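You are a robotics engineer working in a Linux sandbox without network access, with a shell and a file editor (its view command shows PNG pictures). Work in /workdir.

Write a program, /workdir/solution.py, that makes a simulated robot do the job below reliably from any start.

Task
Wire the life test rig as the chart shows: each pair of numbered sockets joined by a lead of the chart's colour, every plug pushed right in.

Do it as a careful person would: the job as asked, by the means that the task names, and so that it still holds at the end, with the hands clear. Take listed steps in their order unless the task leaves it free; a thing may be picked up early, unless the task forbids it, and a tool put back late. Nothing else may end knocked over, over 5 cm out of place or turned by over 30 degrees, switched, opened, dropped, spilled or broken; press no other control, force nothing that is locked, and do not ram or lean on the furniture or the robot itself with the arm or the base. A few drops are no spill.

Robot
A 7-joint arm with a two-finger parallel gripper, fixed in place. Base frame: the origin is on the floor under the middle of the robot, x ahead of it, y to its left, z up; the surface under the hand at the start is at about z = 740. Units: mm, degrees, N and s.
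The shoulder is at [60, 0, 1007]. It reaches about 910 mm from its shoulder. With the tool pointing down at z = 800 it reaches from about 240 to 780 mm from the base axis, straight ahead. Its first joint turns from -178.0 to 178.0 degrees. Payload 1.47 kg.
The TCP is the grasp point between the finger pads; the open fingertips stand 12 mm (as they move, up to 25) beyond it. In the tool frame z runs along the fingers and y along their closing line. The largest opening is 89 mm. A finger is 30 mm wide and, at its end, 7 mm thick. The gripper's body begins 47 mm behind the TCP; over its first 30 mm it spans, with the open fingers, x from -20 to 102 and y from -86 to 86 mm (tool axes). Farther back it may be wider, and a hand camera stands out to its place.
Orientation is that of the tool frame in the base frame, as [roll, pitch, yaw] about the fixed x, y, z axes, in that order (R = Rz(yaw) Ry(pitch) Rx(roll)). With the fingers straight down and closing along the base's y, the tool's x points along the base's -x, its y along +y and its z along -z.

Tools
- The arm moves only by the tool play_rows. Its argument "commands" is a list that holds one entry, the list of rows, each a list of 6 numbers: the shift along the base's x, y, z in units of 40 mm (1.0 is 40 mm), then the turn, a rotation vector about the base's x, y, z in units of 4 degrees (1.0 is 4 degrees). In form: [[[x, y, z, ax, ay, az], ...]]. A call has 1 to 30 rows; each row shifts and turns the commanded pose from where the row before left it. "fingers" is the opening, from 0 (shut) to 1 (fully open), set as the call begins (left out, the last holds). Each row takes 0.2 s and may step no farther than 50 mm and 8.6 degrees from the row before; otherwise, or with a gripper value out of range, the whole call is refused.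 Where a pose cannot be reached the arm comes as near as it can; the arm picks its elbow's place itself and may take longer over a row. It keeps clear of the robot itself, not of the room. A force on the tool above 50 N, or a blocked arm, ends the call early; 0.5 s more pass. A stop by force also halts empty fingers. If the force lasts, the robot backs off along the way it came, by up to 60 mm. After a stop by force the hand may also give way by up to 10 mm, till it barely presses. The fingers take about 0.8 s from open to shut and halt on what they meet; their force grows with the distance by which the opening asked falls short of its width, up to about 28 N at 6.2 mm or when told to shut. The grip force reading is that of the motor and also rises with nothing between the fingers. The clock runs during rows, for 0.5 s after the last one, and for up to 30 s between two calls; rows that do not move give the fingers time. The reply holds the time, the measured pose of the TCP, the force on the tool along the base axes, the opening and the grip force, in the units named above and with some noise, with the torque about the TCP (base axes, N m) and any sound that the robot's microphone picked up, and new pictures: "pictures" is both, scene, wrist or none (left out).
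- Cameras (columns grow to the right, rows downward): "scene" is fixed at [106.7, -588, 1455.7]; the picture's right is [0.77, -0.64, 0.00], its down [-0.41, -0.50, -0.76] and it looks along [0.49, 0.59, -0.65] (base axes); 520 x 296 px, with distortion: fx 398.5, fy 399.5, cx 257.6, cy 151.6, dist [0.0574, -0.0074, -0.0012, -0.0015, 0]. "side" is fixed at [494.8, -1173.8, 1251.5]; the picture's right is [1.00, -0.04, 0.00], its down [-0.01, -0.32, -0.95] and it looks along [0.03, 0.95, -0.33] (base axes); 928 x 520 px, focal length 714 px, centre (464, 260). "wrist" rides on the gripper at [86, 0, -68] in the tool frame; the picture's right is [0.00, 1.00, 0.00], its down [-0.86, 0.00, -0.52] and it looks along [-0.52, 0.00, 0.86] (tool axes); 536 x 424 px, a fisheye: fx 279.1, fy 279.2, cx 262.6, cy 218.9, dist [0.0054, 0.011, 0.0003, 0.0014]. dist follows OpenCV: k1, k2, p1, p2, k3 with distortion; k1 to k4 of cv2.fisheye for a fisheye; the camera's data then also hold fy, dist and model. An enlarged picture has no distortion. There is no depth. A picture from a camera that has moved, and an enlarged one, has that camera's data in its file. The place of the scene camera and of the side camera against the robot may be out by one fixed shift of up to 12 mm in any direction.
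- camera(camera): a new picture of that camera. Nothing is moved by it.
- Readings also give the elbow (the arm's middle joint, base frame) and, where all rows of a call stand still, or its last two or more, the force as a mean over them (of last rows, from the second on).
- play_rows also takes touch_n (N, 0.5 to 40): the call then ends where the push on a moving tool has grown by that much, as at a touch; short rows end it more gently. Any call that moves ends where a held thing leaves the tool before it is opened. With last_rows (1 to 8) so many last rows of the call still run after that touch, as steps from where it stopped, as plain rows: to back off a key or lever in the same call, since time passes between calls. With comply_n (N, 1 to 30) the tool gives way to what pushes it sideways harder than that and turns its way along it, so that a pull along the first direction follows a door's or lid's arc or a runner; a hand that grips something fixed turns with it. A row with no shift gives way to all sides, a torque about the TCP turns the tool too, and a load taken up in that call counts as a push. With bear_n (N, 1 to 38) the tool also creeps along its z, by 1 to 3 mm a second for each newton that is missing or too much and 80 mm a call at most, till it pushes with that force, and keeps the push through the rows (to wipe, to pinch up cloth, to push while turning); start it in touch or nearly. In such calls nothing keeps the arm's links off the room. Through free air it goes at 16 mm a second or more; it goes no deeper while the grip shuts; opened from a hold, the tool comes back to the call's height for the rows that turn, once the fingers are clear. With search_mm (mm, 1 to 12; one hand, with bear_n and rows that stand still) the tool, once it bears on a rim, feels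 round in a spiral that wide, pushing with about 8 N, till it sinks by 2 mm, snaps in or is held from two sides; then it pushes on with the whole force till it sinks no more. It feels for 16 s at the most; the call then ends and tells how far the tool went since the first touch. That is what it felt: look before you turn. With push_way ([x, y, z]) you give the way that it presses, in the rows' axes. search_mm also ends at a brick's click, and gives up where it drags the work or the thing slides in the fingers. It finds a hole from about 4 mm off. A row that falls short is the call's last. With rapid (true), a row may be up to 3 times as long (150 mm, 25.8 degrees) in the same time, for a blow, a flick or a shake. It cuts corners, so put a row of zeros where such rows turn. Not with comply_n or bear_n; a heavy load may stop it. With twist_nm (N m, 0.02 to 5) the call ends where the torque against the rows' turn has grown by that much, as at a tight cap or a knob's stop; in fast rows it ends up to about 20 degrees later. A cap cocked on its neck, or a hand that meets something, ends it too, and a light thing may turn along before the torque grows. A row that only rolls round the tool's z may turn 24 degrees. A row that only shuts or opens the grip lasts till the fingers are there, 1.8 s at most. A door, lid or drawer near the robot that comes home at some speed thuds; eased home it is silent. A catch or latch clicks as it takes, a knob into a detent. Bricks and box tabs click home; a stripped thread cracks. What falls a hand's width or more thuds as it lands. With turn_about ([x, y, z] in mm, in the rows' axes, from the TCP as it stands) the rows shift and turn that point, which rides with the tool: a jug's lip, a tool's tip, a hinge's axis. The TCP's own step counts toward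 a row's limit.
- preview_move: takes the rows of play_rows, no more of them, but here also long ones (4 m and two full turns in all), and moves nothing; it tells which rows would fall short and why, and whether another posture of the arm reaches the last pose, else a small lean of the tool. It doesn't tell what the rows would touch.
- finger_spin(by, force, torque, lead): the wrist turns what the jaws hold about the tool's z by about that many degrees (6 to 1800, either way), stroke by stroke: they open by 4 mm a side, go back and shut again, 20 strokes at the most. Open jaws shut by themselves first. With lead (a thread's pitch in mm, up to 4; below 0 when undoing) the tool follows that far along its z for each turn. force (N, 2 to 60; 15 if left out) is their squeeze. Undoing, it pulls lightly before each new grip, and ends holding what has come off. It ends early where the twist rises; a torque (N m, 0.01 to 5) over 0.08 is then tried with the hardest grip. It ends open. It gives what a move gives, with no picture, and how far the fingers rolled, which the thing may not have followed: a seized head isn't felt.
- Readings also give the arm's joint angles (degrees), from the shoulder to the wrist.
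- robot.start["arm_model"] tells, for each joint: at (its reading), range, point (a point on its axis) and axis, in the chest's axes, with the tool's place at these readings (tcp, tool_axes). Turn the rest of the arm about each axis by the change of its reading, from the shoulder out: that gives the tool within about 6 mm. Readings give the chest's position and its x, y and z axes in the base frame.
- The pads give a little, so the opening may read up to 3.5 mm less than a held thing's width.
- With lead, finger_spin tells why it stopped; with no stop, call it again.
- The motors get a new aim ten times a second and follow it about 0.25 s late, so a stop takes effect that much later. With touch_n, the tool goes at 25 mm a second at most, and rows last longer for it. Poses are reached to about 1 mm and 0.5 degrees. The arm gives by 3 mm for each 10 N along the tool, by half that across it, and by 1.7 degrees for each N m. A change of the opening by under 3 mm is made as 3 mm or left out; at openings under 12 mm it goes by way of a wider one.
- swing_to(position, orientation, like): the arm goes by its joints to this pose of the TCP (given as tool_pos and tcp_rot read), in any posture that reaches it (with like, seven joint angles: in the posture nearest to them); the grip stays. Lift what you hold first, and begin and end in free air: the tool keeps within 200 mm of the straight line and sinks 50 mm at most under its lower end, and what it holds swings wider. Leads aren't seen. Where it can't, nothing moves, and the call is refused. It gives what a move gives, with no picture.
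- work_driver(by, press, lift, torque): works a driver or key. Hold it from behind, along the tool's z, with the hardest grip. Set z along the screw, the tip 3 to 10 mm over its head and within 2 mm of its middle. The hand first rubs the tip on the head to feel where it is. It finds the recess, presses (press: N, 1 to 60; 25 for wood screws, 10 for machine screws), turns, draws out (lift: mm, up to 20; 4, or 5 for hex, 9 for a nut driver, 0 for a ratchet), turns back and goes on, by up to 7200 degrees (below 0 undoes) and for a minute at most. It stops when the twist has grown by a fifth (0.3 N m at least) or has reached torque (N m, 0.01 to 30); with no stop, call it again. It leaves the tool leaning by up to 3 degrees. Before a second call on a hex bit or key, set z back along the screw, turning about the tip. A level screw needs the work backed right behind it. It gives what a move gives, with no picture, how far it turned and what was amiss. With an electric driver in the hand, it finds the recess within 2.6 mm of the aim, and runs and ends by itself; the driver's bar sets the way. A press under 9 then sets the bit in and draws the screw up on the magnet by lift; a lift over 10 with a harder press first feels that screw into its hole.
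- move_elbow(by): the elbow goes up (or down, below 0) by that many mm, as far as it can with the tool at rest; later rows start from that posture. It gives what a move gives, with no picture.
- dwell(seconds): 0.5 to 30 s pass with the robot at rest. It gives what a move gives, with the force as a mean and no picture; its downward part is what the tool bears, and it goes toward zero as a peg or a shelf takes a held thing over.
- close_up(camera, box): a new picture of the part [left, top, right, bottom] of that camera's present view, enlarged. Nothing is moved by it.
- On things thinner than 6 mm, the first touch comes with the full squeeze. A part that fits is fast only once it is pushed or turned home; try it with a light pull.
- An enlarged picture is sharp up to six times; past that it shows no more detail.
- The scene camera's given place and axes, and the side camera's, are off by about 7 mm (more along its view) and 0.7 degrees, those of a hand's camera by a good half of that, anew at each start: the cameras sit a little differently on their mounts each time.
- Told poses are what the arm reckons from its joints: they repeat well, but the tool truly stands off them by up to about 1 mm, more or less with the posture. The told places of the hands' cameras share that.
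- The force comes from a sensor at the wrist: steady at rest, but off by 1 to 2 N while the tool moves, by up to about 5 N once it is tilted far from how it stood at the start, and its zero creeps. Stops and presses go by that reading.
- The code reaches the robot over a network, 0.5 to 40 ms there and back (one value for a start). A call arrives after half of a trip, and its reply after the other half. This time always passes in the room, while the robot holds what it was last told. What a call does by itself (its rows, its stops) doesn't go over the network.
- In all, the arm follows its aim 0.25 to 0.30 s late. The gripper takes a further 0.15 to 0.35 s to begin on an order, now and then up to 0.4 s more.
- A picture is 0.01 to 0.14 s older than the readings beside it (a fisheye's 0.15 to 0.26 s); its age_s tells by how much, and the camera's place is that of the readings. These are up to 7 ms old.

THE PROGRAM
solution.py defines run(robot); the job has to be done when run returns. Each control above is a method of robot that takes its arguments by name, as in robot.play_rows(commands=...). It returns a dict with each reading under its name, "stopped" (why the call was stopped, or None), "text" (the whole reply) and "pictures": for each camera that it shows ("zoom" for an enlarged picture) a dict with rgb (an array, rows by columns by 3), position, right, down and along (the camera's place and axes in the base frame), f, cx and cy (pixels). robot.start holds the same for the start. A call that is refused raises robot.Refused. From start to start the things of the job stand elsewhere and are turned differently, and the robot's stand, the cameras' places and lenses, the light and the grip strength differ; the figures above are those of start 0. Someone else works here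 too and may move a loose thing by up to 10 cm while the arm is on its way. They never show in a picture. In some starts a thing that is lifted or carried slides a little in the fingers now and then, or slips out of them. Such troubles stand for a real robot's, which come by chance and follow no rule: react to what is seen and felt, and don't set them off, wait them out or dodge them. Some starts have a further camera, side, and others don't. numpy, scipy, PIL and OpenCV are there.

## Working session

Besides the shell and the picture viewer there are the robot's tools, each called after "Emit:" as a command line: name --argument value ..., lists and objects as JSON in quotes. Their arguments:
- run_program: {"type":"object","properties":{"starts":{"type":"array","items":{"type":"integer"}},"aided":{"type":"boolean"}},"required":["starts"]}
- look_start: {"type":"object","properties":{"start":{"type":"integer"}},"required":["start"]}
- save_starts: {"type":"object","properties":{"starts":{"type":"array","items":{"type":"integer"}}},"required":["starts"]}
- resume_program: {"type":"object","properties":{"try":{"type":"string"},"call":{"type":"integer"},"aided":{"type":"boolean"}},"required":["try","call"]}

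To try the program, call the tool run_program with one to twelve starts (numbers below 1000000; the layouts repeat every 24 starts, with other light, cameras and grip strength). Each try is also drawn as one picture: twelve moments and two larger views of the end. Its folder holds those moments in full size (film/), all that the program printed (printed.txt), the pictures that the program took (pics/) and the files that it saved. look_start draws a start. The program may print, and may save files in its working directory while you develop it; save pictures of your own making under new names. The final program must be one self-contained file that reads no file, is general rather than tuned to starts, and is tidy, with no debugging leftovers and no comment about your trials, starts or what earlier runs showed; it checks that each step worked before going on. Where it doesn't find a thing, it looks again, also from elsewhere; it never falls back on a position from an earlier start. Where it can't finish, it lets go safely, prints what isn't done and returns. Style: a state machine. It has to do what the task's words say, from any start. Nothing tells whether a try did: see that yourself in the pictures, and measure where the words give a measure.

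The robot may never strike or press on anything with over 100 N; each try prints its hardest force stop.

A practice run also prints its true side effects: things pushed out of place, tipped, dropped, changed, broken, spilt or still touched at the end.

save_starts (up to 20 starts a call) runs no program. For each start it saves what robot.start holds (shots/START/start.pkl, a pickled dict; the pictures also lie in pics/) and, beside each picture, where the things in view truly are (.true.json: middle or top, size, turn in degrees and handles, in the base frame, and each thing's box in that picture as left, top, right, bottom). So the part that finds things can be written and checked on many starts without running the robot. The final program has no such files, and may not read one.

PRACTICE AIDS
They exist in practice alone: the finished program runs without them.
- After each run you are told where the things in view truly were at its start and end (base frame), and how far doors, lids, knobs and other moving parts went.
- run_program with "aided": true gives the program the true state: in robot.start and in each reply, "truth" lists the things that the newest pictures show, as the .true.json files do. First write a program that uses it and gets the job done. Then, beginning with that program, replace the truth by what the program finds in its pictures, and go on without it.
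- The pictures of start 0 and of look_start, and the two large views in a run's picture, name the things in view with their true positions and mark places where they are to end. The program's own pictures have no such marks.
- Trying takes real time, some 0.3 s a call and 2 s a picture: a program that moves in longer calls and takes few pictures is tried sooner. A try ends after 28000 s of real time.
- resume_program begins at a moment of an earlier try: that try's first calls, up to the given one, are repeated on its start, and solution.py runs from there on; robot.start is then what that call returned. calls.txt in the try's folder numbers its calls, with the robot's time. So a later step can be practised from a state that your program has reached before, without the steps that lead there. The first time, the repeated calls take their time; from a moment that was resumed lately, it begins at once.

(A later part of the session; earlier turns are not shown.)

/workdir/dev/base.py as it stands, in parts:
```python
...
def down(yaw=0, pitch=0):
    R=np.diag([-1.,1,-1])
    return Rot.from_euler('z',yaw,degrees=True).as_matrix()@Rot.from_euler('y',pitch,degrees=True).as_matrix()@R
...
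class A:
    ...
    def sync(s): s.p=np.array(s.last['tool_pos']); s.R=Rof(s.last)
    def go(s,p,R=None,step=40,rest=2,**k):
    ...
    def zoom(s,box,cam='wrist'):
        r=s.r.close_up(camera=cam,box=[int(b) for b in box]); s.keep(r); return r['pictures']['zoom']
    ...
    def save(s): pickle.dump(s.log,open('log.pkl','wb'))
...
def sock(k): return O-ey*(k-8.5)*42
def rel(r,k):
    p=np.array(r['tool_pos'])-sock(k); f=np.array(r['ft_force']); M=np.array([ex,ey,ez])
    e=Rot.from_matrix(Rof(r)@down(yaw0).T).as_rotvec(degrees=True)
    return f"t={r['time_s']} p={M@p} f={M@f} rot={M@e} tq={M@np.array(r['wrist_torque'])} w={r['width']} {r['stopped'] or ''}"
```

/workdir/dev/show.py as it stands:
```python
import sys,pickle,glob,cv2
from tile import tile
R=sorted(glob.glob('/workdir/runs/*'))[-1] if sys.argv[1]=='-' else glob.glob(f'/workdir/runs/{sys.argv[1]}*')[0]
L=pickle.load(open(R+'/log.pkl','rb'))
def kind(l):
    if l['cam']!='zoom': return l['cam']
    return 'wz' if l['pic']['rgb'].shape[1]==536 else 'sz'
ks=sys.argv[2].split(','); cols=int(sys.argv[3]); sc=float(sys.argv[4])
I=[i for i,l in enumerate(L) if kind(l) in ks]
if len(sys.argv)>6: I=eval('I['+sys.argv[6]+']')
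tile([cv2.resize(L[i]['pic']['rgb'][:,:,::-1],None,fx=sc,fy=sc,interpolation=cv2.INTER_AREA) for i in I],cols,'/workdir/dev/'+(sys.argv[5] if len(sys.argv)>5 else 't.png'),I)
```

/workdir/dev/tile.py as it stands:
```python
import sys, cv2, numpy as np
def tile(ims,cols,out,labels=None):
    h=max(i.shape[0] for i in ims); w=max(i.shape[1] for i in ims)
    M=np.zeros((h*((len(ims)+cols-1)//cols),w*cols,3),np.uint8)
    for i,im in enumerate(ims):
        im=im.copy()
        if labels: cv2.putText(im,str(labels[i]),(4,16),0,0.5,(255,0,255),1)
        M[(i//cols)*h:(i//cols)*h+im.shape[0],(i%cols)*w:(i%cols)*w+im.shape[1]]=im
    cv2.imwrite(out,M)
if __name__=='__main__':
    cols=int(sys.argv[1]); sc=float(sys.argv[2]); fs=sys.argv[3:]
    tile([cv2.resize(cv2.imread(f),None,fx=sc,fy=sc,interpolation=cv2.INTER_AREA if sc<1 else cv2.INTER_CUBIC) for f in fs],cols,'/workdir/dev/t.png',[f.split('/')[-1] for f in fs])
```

Emit:
resume_program --try "006_start0" --call 26

```text
start 0: the program ran to its end; ended at 82 s after 43 calls; force stops 1, the hardest at 64 N; side effects: lt lead a is still touched; picture: runs/008_start0/film.png
truly, at the start (base frame, mm): red test lead middle [555.0, 446.0, 743.0]; red plug middle [536.0, 346.0, 746.0], turned -178.0 degrees; red plug middle [582.0, 348.0, 746.0], turned -178.0 degrees; red test lead middle [736.0, -84.0, 743.0]; red plug middle [686.0, 6.0, 746.0], turned 16.0 degrees; red plug middle [730.0, 18.0, 746.0], turned 16.0 degrees; red test lead middle [688.0, -314.0, 743.0]; red plug middle [632.0, -229.0, 746.0], turned 20.0 degrees; red plug middle [676.0, -213.0, 746.0], turned 20.0 degrees; yellow test lead middle [630.0, 428.0, 743.0]; yellow plug middle [661.0, 330.0, 746.0], turned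 -150.0 degrees; yellow plug middle [700.0, 353.0, 746.0], turned -150.0 degrees; yellow test lead middle [592.0, -147.0, 743.0]; yellow plug middle [601.0, -44.0, 746.0], turned -26.0 degrees; yellow plug middle [643.0, -64.0, 746.0], turned -26.0 degrees; yellow test lead middle [768.0, -307.0, 743.0]
truly, at the end (base frame, mm): red test lead middle [555.0, 446.0, 743.0]; red plug middle [536.0, 346.0, 746.0], turned -178.0 degrees; red plug middle [582.0, 348.0, 746.0], turned -178.0 degrees; red test lead middle [304.0, -74.0, 705.0]; red plug middle [436.0, -78.0, 760.0], turned -84.0 degrees; red plug middle [274.0, -77.0, 561.0], turned 173.0 degrees; red test lead middle [688.0, -314.0, 743.0]; red plug middle [632.0, -229.0, 746.0], turned 20.0 degrees; red plug middle [676.0, -213.0, 746.0], turned 20.0 degrees; yellow test lead middle [630.0, 428.0, 743.0]; yellow plug middle [661.0, 330.0, 746.0], turned -150.0 degrees; yellow plug middle [700.0, 353.0, 746.0], turned -150.0 degrees; yellow test lead middle [592.0, -147.0, 743.0]; yellow plug middle [601.0, -44.0, 746.0], turned -26.0 degrees; yellow plug middle [643.0, -64.0, 746.0], turned -26.0 degrees; yellow test lead middle [768.0, -307.0, 743.0]
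n row 3: the force on the tool passed its limit at 64 N (the readings are from after the stop); the commanded pose is now the measured one
time_s: 65.9
tool_pos: [459.8, -76.4, 775.5]
tcp_rot: [179.6, -3.0, -173.8]
ft_force: [-1.4, 0.4, 1.2]
wrist_torque: [-0.05, 0.01, 0.0]
width: 12.8
grip_force: 28.1
joint angles: [-31.5, 11.7, 20.2, 139.3, -8.3, 33.0, 169.4]
elbow: [160.9, -41.0, 1283.9]
joints allow a turn about the tool's z of: [10.0, -360.0]
chest position: [-0.1, -0.0, 1007.0]
chest axes: [[1.0, 0.0, 0.0001], [0.0, 1.0, 0.0], [-0.0001, 0.0, 1.0]]
stops so far: 1, the hardest at 64 N
stopped in row 3: the force on the tool passed its limit at 64 N (the readings are from after the stop); the commanded pose is now the measured one
go [-15.16   0.65  14.2 ] t=67.1 p=[-17.16   0.65  14.3 ] f=[-6.39  0.4   2.9 ] rot=[ 0.5   3.1  -0.09] tq=[ 0.04 -0.08  0.07] w=12.8 
go [-17.66   0.65  14.2 ] t=68.4 p=[-17.16   0.65  14.3 ] f=[-0.35  0.44  0.  ] rot=[ 0.5   3.1  -0.09] tq=[-0.04  0.08  0.02] w=12.8 
go [-20.16   0.65  14.2 ] t=69.6 p=[-18.35   0.78  14.  ] f=[ 3.13  0.06 -1.5 ] rot=[ 0.4   3.   -0.09] tq=[-0.01  0.06  0.  ] w=12.8 
go [-22.66   0.65  14.2 ] t=70.8 p=[-21.25   0.9   14.1 ] f=[ 1.05 -0.52  0.1 ] rot=[ 0.5   3.1  -0.09] tq=[ 0.07  0.03 -0.01] w=12.8 
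go [-25.16   0.65  14.2 ] t=72.0 p=[-23.7    0.67  13.9 ] f=[ 0.   0.  -0.2] rot=[ 0.5   3.1  -0.09] tq=[0.   0.01 0.  ] w=12.8 
go [-27.66   0.65  14.2 ] t=73.2 p=[-26.6    0.78  14.  ] f=[ 0.1  -0.01 -0.5 ] rot=[ 0.5   3.1  -0.09] tq=[0.   0.04 0.  ] w=12.8 
go [-30.16   0.65  14.2 ] t=74.4 p=[-28.28   1.07  13.7 ] f=[-0.13 -0.29 -0.7 ] rot=[ 0.5   3.1  -0.09] tq=[ 0.04 -0.   -0.01] w=12.8 
go [-32.66   0.65  14.2 ] t=75.6 p=[-31.22   0.89  13.8 ] f=[ 0.71  0.02 -0.6 ] rot=[ 0.5   3.1  -0.09] tq=[0.   0.13 0.  ] w=12.8 
go [-35.16   0.65  14.2 ] t=76.8 p=[-34.2    1.22  13.8 ] f=[ 0.59 -0.17 -0.4 ] rot=[ 0.5   3.1  -0.09] tq=[ 0.03  0.12 -0.01] w=12.8 
go [-37.66   0.65  14.2 ] t=78.0 p=[-36.53   1.07  13.8 ] f=[ 0.33  0.27 -0.5 ] rot=[ 0.5   3.1  -0.09] tq=[-0.02  0.07  0.  ] w=12.8 
go [-40.16   0.65  14.2 ] t=79.3 p=[-38.46   1.79  13.5 ] f=[ 0.62  0.13 -0.6 ] rot=[ 0.5   3.1  -0.09] tq=[-0.01  0.12  0.  ] w=12.8 
go [-42.66   0.65  14.2 ] t=80.5 p=[-40.9    0.65  13.4 ] f=[-0.02 -0.2  -0.2 ] rot=[ 0.5   3.1  -0.09] tq=[0.03 0.01 0.  ] w=12.8 
go [-45.16   0.65  14.2 ] t=81.7 p=[-43.03   1.39  13.3 ] f=[0.55 0.44 0.  ] rot=[ 0.5   3.1  -0.09] tq=[-0.06  0.1   0.01] w=12.8 
51.84578323364258
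```

```bash
cd /workdir; R=$(ls -d runs/* | tail -1); cut -c1-190 $R/printed.txt; python3 dev/show.py - wrist,wz 4 0.8 t1.png
```

```text
go [-47.    0.7  18. ] t=38.9 p=[-45.78   0.18  18.3 ] f=[ 0.29 -0.13  0.  ] rot=[-0.    0.1   0.12] tq=[0.03 0.07 0.  ] w=12.8 
go [-40.    0.7  18. ] t=40.4 p=[-39.27   0.87  18.2 ] f=[ 0.17 -0.32 -0.2 ] rot=[-0.    0.1   0.12] tq=[0.06 0.06 0.  ] w=12.8 
go [-38.    0.7  18. ] t=41.6 p=[-37.12   0.23  19.  ] f=[-0.31 -0.07 -0.2 ] rot=[-0.    0.1   0.12] tq=[ 0.03 -0.    0.  ] w=12.8 
go [-36.    0.7  18. ] t=42.8 p=[-36.02   0.21  19.2 ] f=[-3.46 -0.32  1.7 ] rot=[-0.    0.2   0.12] tq=[0.07 0.   0.  ] w=12.8 
go [-34.    0.7  18. ] t=44.1 p=[-36.02   0.21  19.3 ] f=[-6.26 -0.22  3.4 ] rot=[-0.    0.3   0.12] tq=[0.03 0.01 0.01] w=12.8 
go [-32.    0.7  18. ] t=45.3 p=[-35.92   0.2   19.4 ] f=[-8.78 -0.24  4.8 ] rot=[-0.    0.5   0.12] tq=[0.04 0.04 0.02] w=12.8 
go [-30.    0.7  18. ] t=46.5 p=[-35.92   0.2   19.4 ] f=[-15.94   0.55  10.5 ] rot=[0.1  0.6  0.02] tq=[ 0.02 -0.03  0.03] w=12.8 
go [-28.    0.7  18. ] t=47.7 p=[-35.82   0.19  19.6 ] f=[-17.79   0.15   9.8 ] rot=[0.1  0.9  0.02] tq=[0.02 0.02 0.03] w=12.8 
go [-26.    0.7  18. ] t=49.0 p=[-35.6    0.37  18.9 ] f=[-21.11  -0.8   10.2 ] rot=[ 0.1   1.1  -0.18] tq=[-0.04  0.13 -0.01] w=12.8 
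go [-24.    0.7  18. ] t=50.2 p=[-34.99   0.4   17.4 ] f=[-23.84   0.01   8.5 ] rot=[ 0.3   1.4  -0.08] tq=[-0.    0.16  0.01] w=12.8 
go [-22.    0.7  18. ] t=51.4 p=[-34.68   0.47  16.9 ] f=[-26.05   0.05   8.5 ] rot=[ 0.3   1.6  -0.18] tq=[-0.02  0.18  0.  ] w=12.8 
go [-20.    0.7  18. ] t=52.6 p=[-33.98   0.49  15.1 ] f=[-26.5  -0.4   7.2] rot=[ 0.3   1.8  -0.28] tq=[0.   0.28 0.  ] w=12.8 
go [-18.    0.7  18. ] t=53.9 p=[-26.91   0.72  17.  ] f=[-17.12  -0.13   4.9 ] rot=[ 0.2   1.6  -0.08] tq=[0.12 0.35 0.  ] w=12.8 
go [-16.    0.7  18. ] t=55.1 p=[-26.81   0.71  17.  ] f=[-22.02   1.01   7.9 ] rot=[ 0.3   1.6  -0.08] tq=[0.08 0.27 0.02] w=12.8 
go [-14.    0.7  18. ] t=56.3 p=[-26.71   0.7   17.1 ] f=[-25.56  -0.1    9.9 ] rot=[ 0.3   1.8  -0.08] tq=[0.08 0.31 0.02] w=12.8 
go [-12.    0.7  18. ] t=57.5 p=[-26.51   0.67  17.1 ] f=[-28.17  -0.02  11.  ] rot=[ 0.3   2.   -0.09] tq=[0.06 0.37 0.04] w=12.8 
go [-10.    0.7  18. ] t=58.7 p=[-25.8   0.7  16.8] f=[-32.36   1.25  13.7 ] rot=[ 0.4   2.4  -0.09] tq=[0.12 0.48 0.02] w=12.8 
go [-8.   0.7 18. ] t=60.0 p=[-25.01   0.61  16.5 ] f=[-34.23   0.65  14.5 ] rot=[ 0.4   2.9  -0.19] tq=[0.01 0.73 0.05] w=12.8 
go [-6.   0.7 18. ] t=61.2 p=[-23.89   0.69  15.9 ] f=[-34.96   0.43  13.  ] rot=[ 0.4   3.   -0.09] tq=[-0.02  0.66  0.07] w=12.8 
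go [-4.   0.7 18. ] t=62.4 p=[-22.4    0.52  15.5 ] f=[-35.35   0.57  13.2 ] rot=[ 0.4   3.2  -0.19] tq=[-0.03  0.75  0.08] w=12.8 
go [-2.   0.7 18. ] t=63.6 p=[-20.89   0.56  14.8 ] f=[-35.28   1.17  12.9 ] rot=[ 0.6  3.2 -0.1] tq=[0.08 0.77 0.08] w=12.8 
go [ 0.   0.7 18. ] t=64.8 p=[-19.27   0.68  14.3 ] f=[-35.6   0.1  10.5] rot=[ 0.51  3.3  -0.19] tq=[0.08 0.84 0.08] w=12.8 
go [ 2.   0.7 18. ] t=65.9 p=[-17.16   0.65  14.2 ] f=[-1.35  0.55  1.2 ] rot=[ 0.4   3.   -0.09] tq=[-0.05  0.02  0.  ] w=12.8 stopped in row 3: the force on the tool passed its limit at 64
time_s: 65.9
tool_pos: [459.8, -76.4, 775.5]
tcp_rot: [179.6, -3.0, -173.8]
ft_force: [-1.4, 0.4, 1.2]
wrist_torque: [-0.05, 0.01, 0.0]
width: 12.8
grip_force: 28.1
joint angles: [-31.5, 11.7, 20.2, 139.3, -8.3, 33.0, 169.4]
elbow: [160.9, -41.0, 1283.9]
joints allow a turn about the tool's z of: [10.0, -360.0]
chest position: [-0.1, -0.0, 1007.0]
chest axes: [[1.0, 0.0, 0.0001], [0.0, 1.0, 0.0], [-0.0001, 0.0, 1.0]]
stops so far: 1, the hardest at 64 N
stopped in row 3: the force on the tool passed its limit at 64 N (the readings are from after the stop); the commanded pose is now the measured one
go [-15.16   0.65  14.2 ] t=67.1 p=[-17.16   0.65  14.3 ] f=[-6.39  0.4   2.9 ] rot=[ 0.5   3.1  -0.09] tq=[ 0.04 -0.08  0.07] w=12.8 
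go [-17.66   0.65  14.2 ] t=68.4 p=[-17.16   0.65  14.3 ] f=[-0.35  0.44  0.  ] rot=[ 0.5   3.1  -0.09] tq=[-0.04  0.08  0.02] w=12.8 
go [-20.16   0.65  14.2 ] t=69.6 p=[-18.35   0.78  14.  ] f=[ 3.13  0.06 -1.5 ] rot=[ 0.4   3.   -0.09] tq=[-0.01  0.06  0.  ] w=12.8 
go [-22.66   0.65  14.2 ] t=70.8 p=[-21.25   0.9   14.1 ] f=[ 1.05 -0.52  0.1 ] rot=[ 0.5   3.1  -0.09] tq=[ 0.07  0.03 -0.01] w=12.8 
go [-25.16   0.65  14.2 ] t=72.0 p=[-23.7    0.67  13.9 ] f=[ 0.   0.  -0.2] rot=[ 0.5   3.1  -0.09] tq=[0.   0.01 0.  ] w=12.8 
go [-27.66   0.65  14.2 ] t=73.2 p=[-26.6    0.78  14.  ] f=[ 0.1  -0.01 -0.5 ] rot=[ 0.5   3.1  -0.09] tq=[0.   0.04 0.  ] w=12.8 
go [-30.16   0.65  14.2 ] t=74.4 p=[-28.28   1.07  13.7 ] f=[-0.13 -0.29 -0.7 ] rot=[ 0.5   3.1  -0.09] tq=[ 0.04 -0.   -0.01] w=12.8 
go [-32.66   0.65  14.2 ] t=75.6 p=[-31.22   0.89  13.8 ] f=[ 0.71  0.02 -0.6 ] rot=[ 0.5   3.1  -0.09] tq=[0.   0.13 0.  ] w=12.8 
go [-35.16   0.65  14.2 ] t=76.8 p=[-34.2    1.22  13.8 ] f=[ 0.59 -0.17 -0.4 ] rot=[ 0.5   3.1  -0.09] tq=[ 0.03  0.12 -0.01] w=12.8 
go [-37.66   0.65  14.2 ] t=78.0 p=[-36.53   1.07  13.8 ] f=[ 0.33  0.27 -0.5 ] rot=[ 0.5   3.1  -0.09] tq=[-0.02  0.07  0.  ] w=12.8 
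go [-40.16   0.65  14.2 ] t=79.3 p=[-38.46   1.79  13.5 ] f=[ 0.62  0.13 -0.6 ] rot=[ 0.5   3.1  -0.09] tq=[-0.01  0.12  0.  ] w=12.8 
go [-42.66   0.65  14.2 ] t=80.5 p=[-40.9    0.65  13.4 ] f=[-0.02 -0.2  -0.2 ] rot=[ 0.5   3.1  -0.09] tq=[0.03 0.01 0.  ] w=12.8 
go [-45.16   0.65  14.2 ] t=81.7 p=[-43.03   1.39  13.3 ] f=[0.55 0.44 0.  ] rot=[ 0.5   3.1  -0.09] tq=[-0.06  0.1   0.01] w=12.8 
51.84578323364258
```

View /workdir/dev/t1.png

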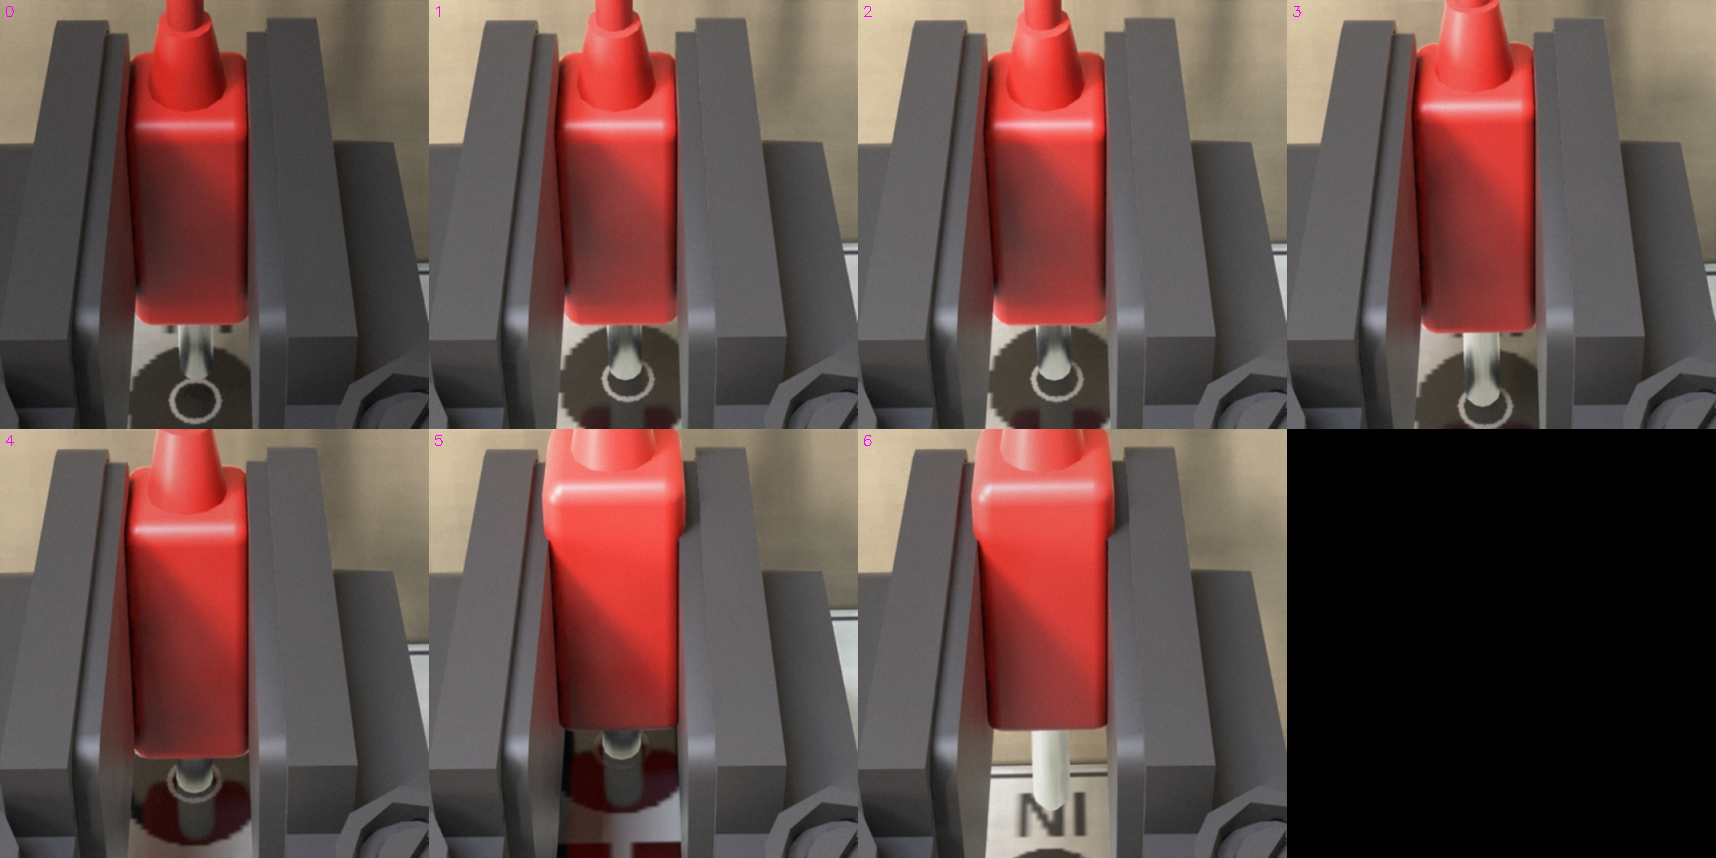

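```bash
cd /workdir; cat dev/base.py > solution.py; cat >> solution.py <<'E'
def run(robot):
    a=A(robot); t=time.time(); a.k=11
    s=sock(11); a.p=s-ex*42+ez*19.5; a.R=down(yaw0)
    a.go(a.p+ez*0.8+ey*0.8-ex*5); a.go(a.p+ex*7); a.zoom([215,245,310,340])
    for i in range(16):
        r=a.go(a.p+ex*2,rest=1)
        if i in (1,5,9): a.zoom([215,245,310,340])
        if abs(r['ft_force'][0])>28: break
    a.zoom([215,245,310,340])
    for i in range(9):
        r=a.go(a.p-ex*3.5,rest=1)
    a.zoom([215,245,310,340])
    a.go(s-ex*42+ez*19+ey*2.5)
    r=robot.play_rows(commands=[[[0]*6]*10],bear_n=25,search_mm=4,push_way=list(ex)); print(r['text']); print(rel(r,11))
    a.zoom([215,245,310,340])
    print(rel(robot.dwell(seconds=0.5),11))
    a.save(); print(time.time()-t)
E
```

```text
(no output)
```

Emit:
resume_program --try "006_start0" --call 26

```text
start 0: the program ran to its end; ended at 78 s after 37 calls; force stops 0; side effects: lt lead a is still touched; picture: runs/009_start0/film.png
truly, at the start (base frame, mm): red test lead middle [555.0, 446.0, 743.0]; red plug middle [536.0, 346.0, 746.0], turned -178.0 degrees; red plug middle [582.0, 348.0, 746.0], turned -178.0 degrees; red test lead middle [736.0, -84.0, 743.0]; red plug middle [686.0, 6.0, 746.0], turned 16.0 degrees; red plug middle [730.0, 18.0, 746.0], turned 16.0 degrees; red test lead middle [688.0, -314.0, 743.0]; red plug middle [632.0, -229.0, 746.0], turned 20.0 degrees; red plug middle [676.0, -213.0, 746.0], turned 20.0 degrees; yellow test lead middle [630.0, 428.0, 743.0]; yellow plug middle [661.0, 330.0, 746.0], turned -150.0 degrees; yellow plug middle [700.0, 353.0, 746.0], turned -150.0 degrees; yellow test lead middle [592.0, -147.0, 743.0]; yellow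 plug middle [601.0, -44.0, 746.0], turned -26.0 degrees; yellow plug middle [643.0, -64.0, 746.0], turned -26.0 degrees; yellow test lead middle [768.0, -307.0, 743.0]
truly, at the end (base frame, mm): red test lead middle [555.0, 446.0, 743.0]; red plug middle [536.0, 346.0, 746.0], turned -178.0 degrees; red plug middle [582.0, 348.0, 746.0], turned -178.0 degrees; red test lead middle [323.0, -78.0, 722.0]; red plug middle [470.0, -75.0, 762.0], turned -84.0 degrees; red plug middle [272.0, -83.0, 589.0], turned 173.0 degrees; red test lead middle [688.0, -314.0, 743.0]; red plug middle [632.0, -229.0, 746.0], turned 20.0 degrees; red plug middle [676.0, -213.0, 746.0], turned 20.0 degrees; yellow test lead middle [630.0, 428.0, 743.0]; yellow plug middle [661.0, 330.0, 746.0], turned -150.0 degrees; yellow plug middle [700.0, 353.0, 746.0], turned -150.0 degrees; yellow test lead middle [592.0, -147.0, 743.0]; yellow plug middle [601.0, -44.0, 746.0], turned -26.0 degrees; yellow plug middle [643.0, -64.0, 746.0], turned -26.0 degrees; yellow test lead middle [768.0, -307.0, 743.0]
-20.28   0.59  20.5 ] f=[-22.89   0.41   8.6 ] rot=[ 0.2   1.2  -0.08] tq=[0.06 0.18 0.02] w=12.8 
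go [-8.   0.8 20.3] t=59.9 p=[-20.06   0.77  20.3 ] f=[-27.34   2.    10.9 ] rot=[0.3  1.7  0.02] tq=[0.09 0.33 0.02] w=12.8 
go [-11.5   0.8  20.3] t=61.2 p=[-20.06   0.77  20.3 ] f=[-20.08   0.4    7.1 ] rot=[ 0.2   1.5  -0.08] tq=[0.04 0.39 0.  ] w=12.8 
go [-15.    0.8  20.3] t=62.4 p=[-20.26   0.79  20.1 ] f=[-12.68   0.89   3.7 ] rot=[0.2  1.1  0.02] tq=[ 0.08  0.3  -0.05] w=12.8 
go [-18.5   0.8  20.3] t=63.6 p=[-20.46   0.81  19.9 ] f=[-7.45  0.82  0.7 ] rot=[0.1  0.8  0.02] tq=[ 0.07  0.23 -0.05] w=12.8 
go [-22.    0.8  20.3] t=64.8 p=[-20.57   0.72  19.8 ] f=[-1.96  1.42 -3.1 ] rot=[0.1  0.5  0.12] tq=[ 0.04  0.22 -0.02] w=12.8 
go [-25.5   0.8  20.3] t=66.0 p=[-20.68   0.64  19.6 ] f=[ 8.54  0.77 -9.8 ] rot=[-0.    0.1   0.32] tq=[0.06 0.2  0.02] w=12.8 
go [-29.    0.8  20.3] t=67.2 p=[-23.82   0.48  19.6 ] f=[  9.08   1.11 -10.4 ] rot=[-0.1   0.2   0.32] tq=[0.02 0.23 0.03] w=12.8 
go [-32.5   0.8  20.3] t=68.4 p=[-29.36   0.38  19.7 ] f=[ 3.27  2.26 -4.9 ] rot=[-0.    0.2   0.42] tq=[-0.02  0.17  0.06] w=12.8 
go [-36.    0.8  20.3] t=69.6 p=[-32.67   0.45  19.8 ] f=[ 4.32  1.74 -5.7 ] rot=[-0.    0.1   0.42] tq=[0.04 0.17 0.06] w=12.8 
go [-39.5   0.8  20.3] t=70.8 p=[-37.1    0.43  21.1 ] f=[ 0.24 -0.53 -0.5 ] rot=[-0.1  -0.    0.12] tq=[0.08 0.05 0.  ] w=13.2 
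go [-42.    2.5  19. ] t=72.3 p=[-39.93   1.25  19.8 ] f=[-0.23 -0.28 -0.1 ] rot=[-0.    0.1   0.12] tq=[ 0.04 -0.01  0.  ] w=12.8 
time_s: 76.9
tool_pos: [457.5, -76.6, 781.7]
tcp_rot: [-179.7, -2.8, -173.9]
ft_force: [-0.3, -0.7, -1.0]
mean force: [-7.07, -1.72, 1.94]
wrist_torque: [0.06, 0.04, 0.0]
width: 12.8
grip_force: 27.6
joint angles: [-30.8, 10.0, 19.8, 140.1, -8.2, 33.4, 169.6]
elbow: [154.0, -36.0, 1286.9]
joints allow a turn about the tool's z of: [10.0, -360.0]
the tool went since the first touch: [7.0, 0.9, 0.7]
chest position: [-0.1, 0.0, 1007.1]
chest axes: [[1.0, 0.0, 0.0], [0.0, 1.0, 0.0], [0.0, 0.0, 1.0]]
heard: snap
stopped in row 10: it sank and bears again, or is held from two sides; the commanded pose is now the measured one
t=76.9 p=[-19.47   0.7   20.4 ] f=[-0.37 -0.66 -1.  ] rot=[-0.3   2.8  -0.17] tq=[0.06 0.03 0.  ] w=12.8 stopped in row 10: it sank and bears again, or is held from two sides; the commanded pose is now the measured one
t=78.0 p=[-19.56   0.71  20.4 ] f=[-0.01 -0.1  -0.4 ] rot=[-0.3   2.7  -0.17] tq=[0.02 0.02 0.  ] w=12.8 
51.24036383628845
```

```bash
cd /workdir; R=$(ls -d runs/* | tail -1); cut -c1-290 $R/printed.txt; python3 dev/show.py - wrist,wz 4 0.8 t1.png
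```

```text
go [-47.    0.8  20.3] t=38.9 p=[-45.98   0.2   21.3 ] f=[ 0.17 -0.32 -0.2 ] rot=[-0.    0.1   0.12] tq=[ 0.05  0.03 -0.01] w=12.8 
go [-40.    0.8  20.3] t=40.3 p=[-39.45   0.99  21.1 ] f=[ 0.19 -0.12 -0.2 ] rot=[-0.    0.1   0.12] tq=[0.02 0.06 0.  ] w=12.8 
go [-38.    0.8  20.3] t=41.6 p=[-37.43   0.17  21.1 ] f=[-0.12 -0.19 -0.4 ] rot=[-0.    0.1   0.12] tq=[0.04 0.03 0.  ] w=12.8 
go [-36.    0.8  20.3] t=42.8 p=[-35.27   0.63  21.1 ] f=[-0.01 -0.1  -0.7 ] rot=[-0.    0.1   0.12] tq=[0.02 0.04 0.  ] w=12.8 
go [-34.    0.8  20.3] t=44.1 p=[-33.47   0.53  20.6 ] f=[-0.53 -0.24 -0.4 ] rot=[-0.    0.1   0.22] tq=[0.07 0.02 0.01] w=12.8 
go [-32.    0.8  20.3] t=45.3 p=[-31.84   0.66  20.7 ] f=[-2.81  0.11 -0.3 ] rot=[-0.    0.2   0.12] tq=[-0.02  0.01  0.  ] w=12.8 
go [-30.    0.8  20.3] t=46.5 p=[-29.55   0.51  20.6 ] f=[-2.98  0.33 -0.2 ] rot=[-0.    0.2   0.22] tq=[0.02 0.06 0.01] w=12.8 
go [-28.    0.8  20.3] t=47.7 p=[-28.     0.84  20.7 ] f=[-2.85 -0.29 -1.8 ] rot=[-0.    0.4   0.12] tq=[ 0.04  0.14 -0.01] w=12.8 
go [-26.    0.8  20.3] t=49.0 p=[-26.73   0.5   20.5 ] f=[-4.89  0.34  0.8 ] rot=[-0.    0.3   0.12] tq=[0.   0.02 0.  ] w=12.8 
go [-24.    0.8  20.3] t=50.2 p=[-25.7    0.69  20.8 ] f=[-5.9   0.35 -0.3 ] rot=[-0.    0.5   0.12] tq=[-0.02  0.13  0.  ] w=12.8 
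go [-22.    0.8  20.3] t=51.4 p=[-25.01   0.61  20.7 ] f=[-8.82  0.27  1.2 ] rot=[0.1  0.6  0.02] tq=[0.02 0.13 0.01] w=12.8 
go [-20.    0.8  20.3] t=52.6 p=[-22.58   0.74  20.7 ] f=[-8.58  0.64  2.8 ] rot=[0.1  0.4  0.12] tq=[0.02 0.14 0.01] w=12.8 
go [-18.    0.8  20.3] t=53.9 p=[-20.79   0.55  20.7 ] f=[-9.3   0.52  3.4 ] rot=[0.1  0.5  0.02] tq=[0.04 0.12 0.01] w=12.8 
go [-16.    0.8  20.3] t=55.1 p=[-20.68   0.64  20.7 ] f=[-13.71   0.7    5.7 ] rot=[ 0.1   0.5  -0.08] tq=[ 0.04  0.02 -0.01] w=12.8 
go [-14.    0.8  20.3] t=56.3 p=[-20.69   0.54  20.7 ] f=[-17.79   1.96   8.2 ] rot=[0.2  0.7  0.02] tq=[0.07 0.03 0.  ] w=12.8 
go [-12.    0.8  20.3] t=57.5 p=[-20.48   0.61  20.6 ] f=[-21.36   0.64   9.8 ] rot=[ 0.2   1.   -0.08] tq=[0.07 0.1  0.01] w=12.8 
go [-10.    0.8  20.3] t=58.7 p=[-20.28   0.59  20.5 ] f=[-22.89   0.41   8.6 ] rot=[ 0.2   1.2  -0.08] tq=[0.06 0.18 0.02] w=12.8 
go [-8.   0.8 20.3] t=59.9 p=[-20.06   0.77  20.3 ] f=[-27.34   2.    10.9 ] rot=[0.3  1.7  0.02] tq=[0.09 0.33 0.02] w=12.8 
go [-11.5   0.8  20.3] t=61.2 p=[-20.06   0.77  20.3 ] f=[-20.08   0.4    7.1 ] rot=[ 0.2   1.5  -0.08] tq=[0.04 0.39 0.  ] w=12.8 
go [-15.    0.8  20.3] t=62.4 p=[-20.26   0.79  20.1 ] f=[-12.68   0.89   3.7 ] rot=[0.2  1.1  0.02] tq=[ 0.08  0.3  -0.05] w=12.8 
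go [-18.5   0.8  20.3] t=63.6 p=[-20.46   0.81  19.9 ] f=[-7.45  0.82  0.7 ] rot=[0.1  0.8  0.02] tq=[ 0.07  0.23 -0.05] w=12.8 
go [-22.    0.8  20.3] t=64.8 p=[-20.57   0.72  19.8 ] f=[-1.96  1.42 -3.1 ] rot=[0.1  0.5  0.12] tq=[ 0.04  0.22 -0.02] w=12.8 
go [-25.5   0.8  20.3] t=66.0 p=[-20.68   0.64  19.6 ] f=[ 8.54  0.77 -9.8 ] rot=[-0.    0.1   0.32] tq=[0.06 0.2  0.02] w=12.8 
go [-29.    0.8  20.3] t=67.2 p=[-23.82   0.48  19.6 ] f=[  9.08   1.11 -10.4 ] rot=[-0.1   0.2   0.32] tq=[0.02 0.23 0.03] w=12.8 
go [-32.5   0.8  20.3] t=68.4 p=[-29.36   0.38  19.7 ] f=[ 3.27  2.26 -4.9 ] rot=[-0.    0.2   0.42] tq=[-0.02  0.17  0.06] w=12.8 
go [-36.    0.8  20.3] t=69.6 p=[-32.67   0.45  19.8 ] f=[ 4.32  1.74 -5.7 ] rot=[-0.    0.1   0.42] tq=[0.04 0.17 0.06] w=12.8 
go [-39.5   0.8  20.3] t=70.8 p=[-37.1    0.43  21.1 ] f=[ 0.24 -0.53 -0.5 ] rot=[-0.1  -0.    0.12] tq=[0.08 0.05 0.  ] w=13.2 
go [-42.    2.5  19. ] t=72.3 p=[-39.93   1.25  19.8 ] f=[-0.23 -0.28 -0.1 ] rot=[-0.    0.1   0.12] tq=[ 0.04 -0.01  0.  ] w=12.8 
time_s: 76.9
tool_pos: [457.5, -76.6, 781.7]
tcp_rot: [-179.7, -2.8, -173.9]
ft_force: [-0.3, -0.7, -1.0]
mean force: [-7.07, -1.72, 1.94]
wrist_torque: [0.06, 0.04, 0.0]
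width: 12.8
grip_force: 27.6
joint angles: [-30.8, 10.0, 19.8, 140.1, -8.2, 33.4, 169.6]
elbow: [154.0, -36.0, 1286.9]
joints allow a turn about the tool's z of: [10.0, -360.0]
the tool went since the first touch: [7.0, 0.9, 0.7]
chest position: [-0.1, 0.0, 1007.1]
chest axes: [[1.0, 0.0, 0.0], [0.0, 1.0, 0.0], [0.0, 0.0, 1.0]]
heard: snap
stopped in row 10: it sank and bears again, or is held from two sides; the commanded pose is now the measured one
t=76.9 p=[-19.47   0.7   20.4 ] f=[-0.37 -0.66 -1.  ] rot=[-0.3   2.8  -0.17] tq=[0.06 0.03 0.  ] w=12.8 stopped in row 10: it sank and bears again, or is held from two sides; the commanded pose is now the measured one
t=78.0 p=[-19.56   0.71  20.4 ] f=[-0.01 -0.1  -0.4 ] rot=[-0.3   2.7  -0.17] tq=[0.02 0.02 0.  ] w=12.8 
51.24036383628845
```

View /workdir/dev/t1.png

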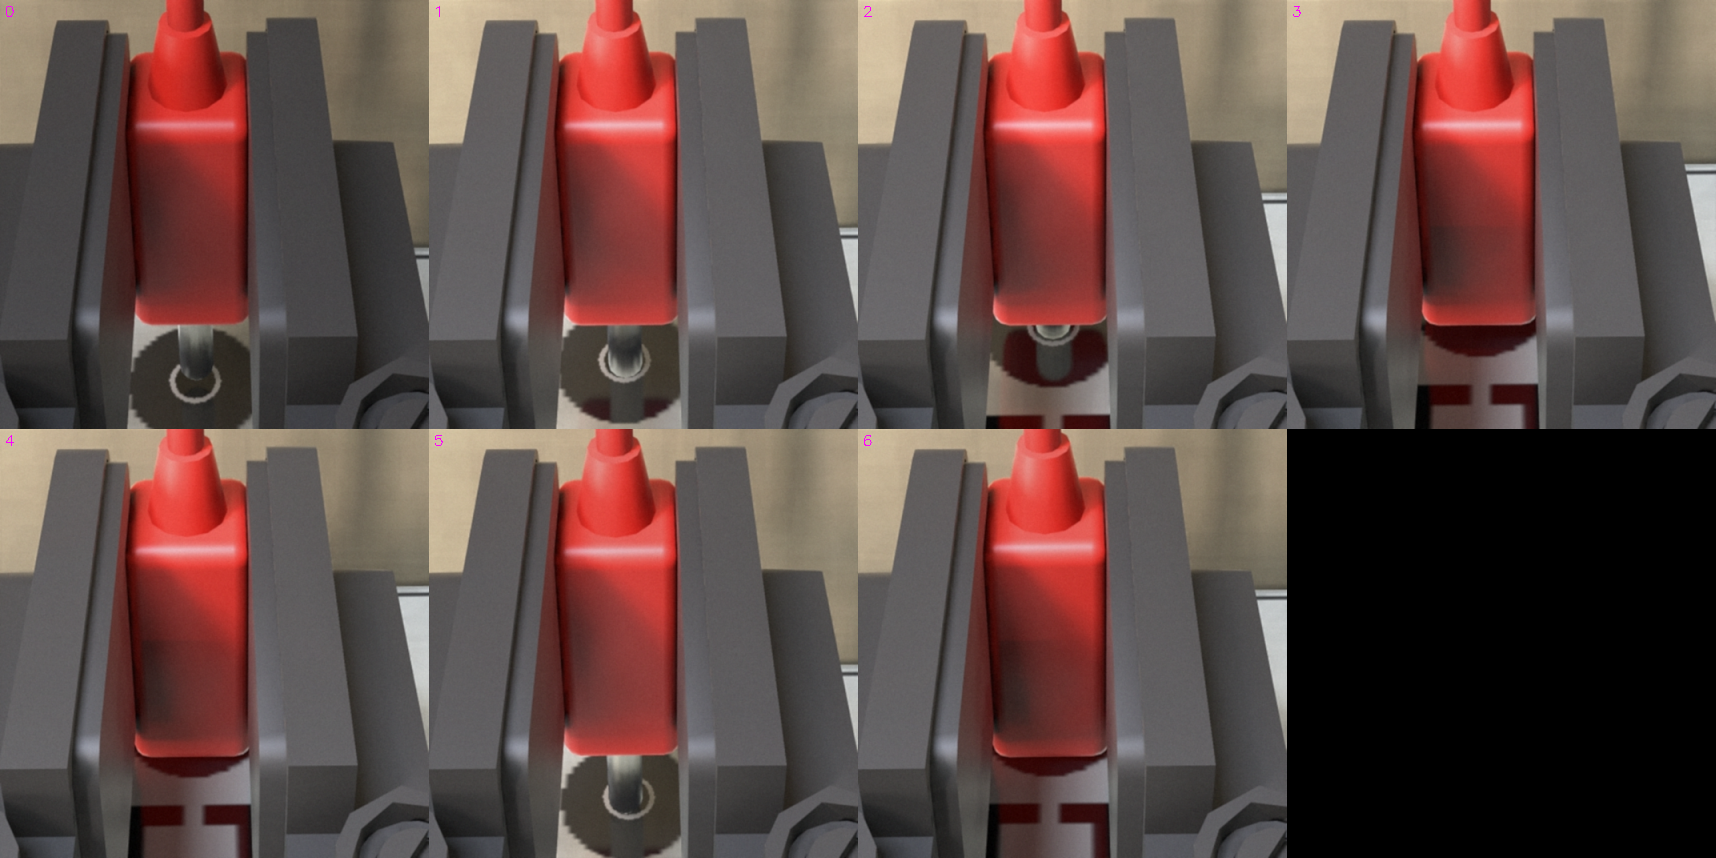

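```bash
cd /workdir; cat dev/base.py > solution.py; cat >> solution.py <<'E'
def run(robot):
    a=A(robot); t=time.time(); a.k=11
    s=sock(11); a.p=s-ex*42+ez*19.5; a.R=down(yaw0)
    for dy,dz,F in ((0,0,16),(0,-1.5,16),(0,1.5,16),(1.5,0,16),(-1.5,-1.5,20),(2.5,2,20)):
        a.go(s-ex*42+ez*(20+dz)+ey*(0.6+dy),down(yaw0)); a.go(a.p+ex*3)
        r=robot.play_rows(commands=[[[0]*6]*4],bear_n=F,search_mm=4,push_way=list(ex)); print(dy,dz,F,rel(r,11)); print({k:v for k,v in r.items() if k in('heard','mean force','the tool went since the first touch')})
        a.last=r; a.sync()
        a.zoom([215,245,310,340])
        a.go(a.p-ex*30,down(yaw0),step=5); print(a.last.get('heard'))
    a.go(s-ex*42+ez*20+ey*0.6,down(yaw0)); a.zoom([215,245,310,340])
    r=robot.play_rows(commands=[[list(ex*1.5/40)+[0,0,0]]*26],touch_n=16); print(rel(r,11)); print(r['text'])
    a.save(); print(time.time()-t)
E
```

```text
(no output)
```

Emit:
resume_program --try "006_start0" --call 26

```text
start 0: the program ran to its end; ended at 101 s after 33 calls; force stops 0; side effects: lt lead a is still touched; picture: runs/010_start0/film.png
truly, at the start (base frame, mm): red test lead middle [555.0, 446.0, 743.0]; red plug middle [536.0, 346.0, 746.0], turned -178.0 degrees; red plug middle [582.0, 348.0, 746.0], turned -178.0 degrees; red test lead middle [736.0, -84.0, 743.0]; red plug middle [686.0, 6.0, 746.0], turned 16.0 degrees; red plug middle [730.0, 18.0, 746.0], turned 16.0 degrees; red test lead middle [688.0, -314.0, 743.0]; red plug middle [632.0, -229.0, 746.0], turned 20.0 degrees; red plug middle [676.0, -213.0, 746.0], turned 20.0 degrees; yellow test lead middle [630.0, 428.0, 743.0]; yellow plug middle [661.0, 330.0, 746.0], turned -150.0 degrees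; yellow plug middle [700.0, 353.0, 746.0], turned -150.0 degrees; yellow test lead middle [592.0, -147.0, 743.0]; yellow plug middle [601.0, -44.0, 746.0], turned -26.0 degrees; yellow plug middle [643.0, -64.0, 746.0], turned -26.0 degrees; yellow test lead middle [768.0, -307.0, 743.0]
truly, at the end (base frame, mm): red test lead middle [555.0, 446.0, 743.0]; red plug middle [536.0, 346.0, 746.0], turned -178.0 degrees; red plug middle [582.0, 348.0, 746.0], turned -178.0 degrees; red test lead middle [316.0, -90.0, 715.0]; red plug middle [456.0, -77.0, 762.0], turned -84.0 degrees; red plug middle [277.0, -101.0, 577.0], turned -177.0 degrees; red test lead middle [688.0, -314.0, 743.0]; red plug middle [632.0, -229.0, 746.0], turned 20.0 degrees; red plug middle [676.0, -213.0, 746.0], turned 20.0 degrees; yellow test lead middle [630.0, 428.0, 743.0]; yellow plug middle [661.0, 330.0, 746.0], turned -150.0 degrees; yellow plug middle [700.0, 353.0, 746.0], turned -150.0 degrees; yellow test lead middle [592.0, -147.0, 743.0]; yellow plug middle [601.0, -44.0, 746.0], turned -26.0 degrees; yellow plug middle [643.0, -64.0, 746.0], turned -26.0 degrees; yellow test lead middle [768.0, -307.0, 743.0]
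.39 -0.14 -0.3 ] rot=[0.1  0.2  0.12] tq=[0.03 0.08 0.  ] w=12.8 
pop
go [-42.   -0.9  18.5] t=76.5 p=[-42.14  -0.52  18.  ] f=[ 0.2  -0.02 -0.5 ] rot=[-0.2  -0.    0.12] tq=[0.01 0.08 0.  ] w=12.8 
go [-39.   -0.9  18.5] t=77.9 p=[-38.47  -1.03  18.4 ] f=[-0.52 -0.14 -0.2 ] rot=[-0.2  -0.    0.12] tq=[ 0.02 -0.03  0.  ] w=12.8 
-1.5 -1.5 20 t=83.6 p=[-20.11   0.37  21.2 ] f=[-1.05  0.52 -0.5 ] rot=[0.8  1.9  0.01] tq=[0.01 0.08 0.02] w=12.8 stopped in row 4: it sank and bears again, or is held from two sides; the commanded pose is now the measured one
{'mean force': [-7.48, -0.87, 1.38], 'the tool went since the first touch': [16.1, 2.9, 4.1], 'heard': 'snap'}
go [-50.11   0.37  21.2 ] t=86.5 p=[-49.26   0.56  20.9 ] f=[ 0.36 -0.34 -0.2 ] rot=[-0.    0.1   0.02] tq=[0.06 0.08 0.  ] w=12.8 
pop
go [-42.    3.1  22. ] t=87.9 p=[-41.72   3.25  21.9 ] f=[-0.1   0.01 -0.6 ] rot=[-0.    0.1   0.02] tq=[0.   0.03 0.  ] w=12.8 
go [-39.    3.1  22. ] t=89.3 p=[-38.9    3.25  21.7 ] f=[-0.21 -0.08 -0.2 ] rot=[-0.    0.1   0.02] tq=[0.01 0.01 0.  ] w=12.8 
2.5 2 20 t=93.7 p=[-19.95   0.86  21.3 ] f=[-0.89 -0.81 -0.8 ] rot=[-0.19  2.1  -0.48] tq=[0.02 0.04 0.  ] w=13.2 stopped in row 4: it sank and bears again, or is held from two sides; the commanded pose is now the measured one
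{'mean force': [-6.84, -1.01, 0.7], 'the tool went since the first touch': [16.6, -1.1, 0.3], 'heard': 'snap'}
go [-49.95   0.86  21.3 ] t=96.6 p=[-49.21   1.06  20.8 ] f=[ 0.35 -0.44 -0.5 ] rot=[-0.    0.3   0.22] tq=[0.07 0.07 0.  ] w=12.8 
pop
go [-42.    0.6  20. ] t=98.0 p=[-41.4   0.7  19.5] f=[ 0.13  0.29 -0.6 ] rot=[-0.    0.3   0.22] tq=[-0.04  0.07  0.  ] w=12.8 
t=100.8 p=[-34.36   0.63  20.  ] f=[0.35 0.46 0.9 ] rot=[0.1  0.1  0.12] tq=[-0.    0.06  0.02] w=12.8 stopped in row 11: the force on the tool changed by as much as was asked; the commanded pose now lies on the row's line, as far along as the tool got
time_s: 100.8
tool_pos: [442.7, -78.3, 781.3]
tcp_rot: [179.9, -0.1, -173.6]
ft_force: [0.3, 0.5, 0.9]
wrist_torque: [-0.01, 0.06, 0.02]
width: 12.8
grip_force: 28.0
joint angles: [-27.7, 6.5, 15.7, 145.3, -3.5, 28.7, 164.6]
elbow: [140.1, -26.0, 1292.1]
joints allow a turn about the tool's z of: [10.0, -360.0]
chest position: [-0.0, 0.2, 1007.0]
chest axes: [[1.0, 0.0, 0.0], [0.0, 1.0, 0.0], [0.0, 0.0, 1.0]]
stopped in row 11: the force on the tool changed by as much as was asked; the commanded pose now lies on the row's line, as far along as the tool got
90.2842526435852
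```

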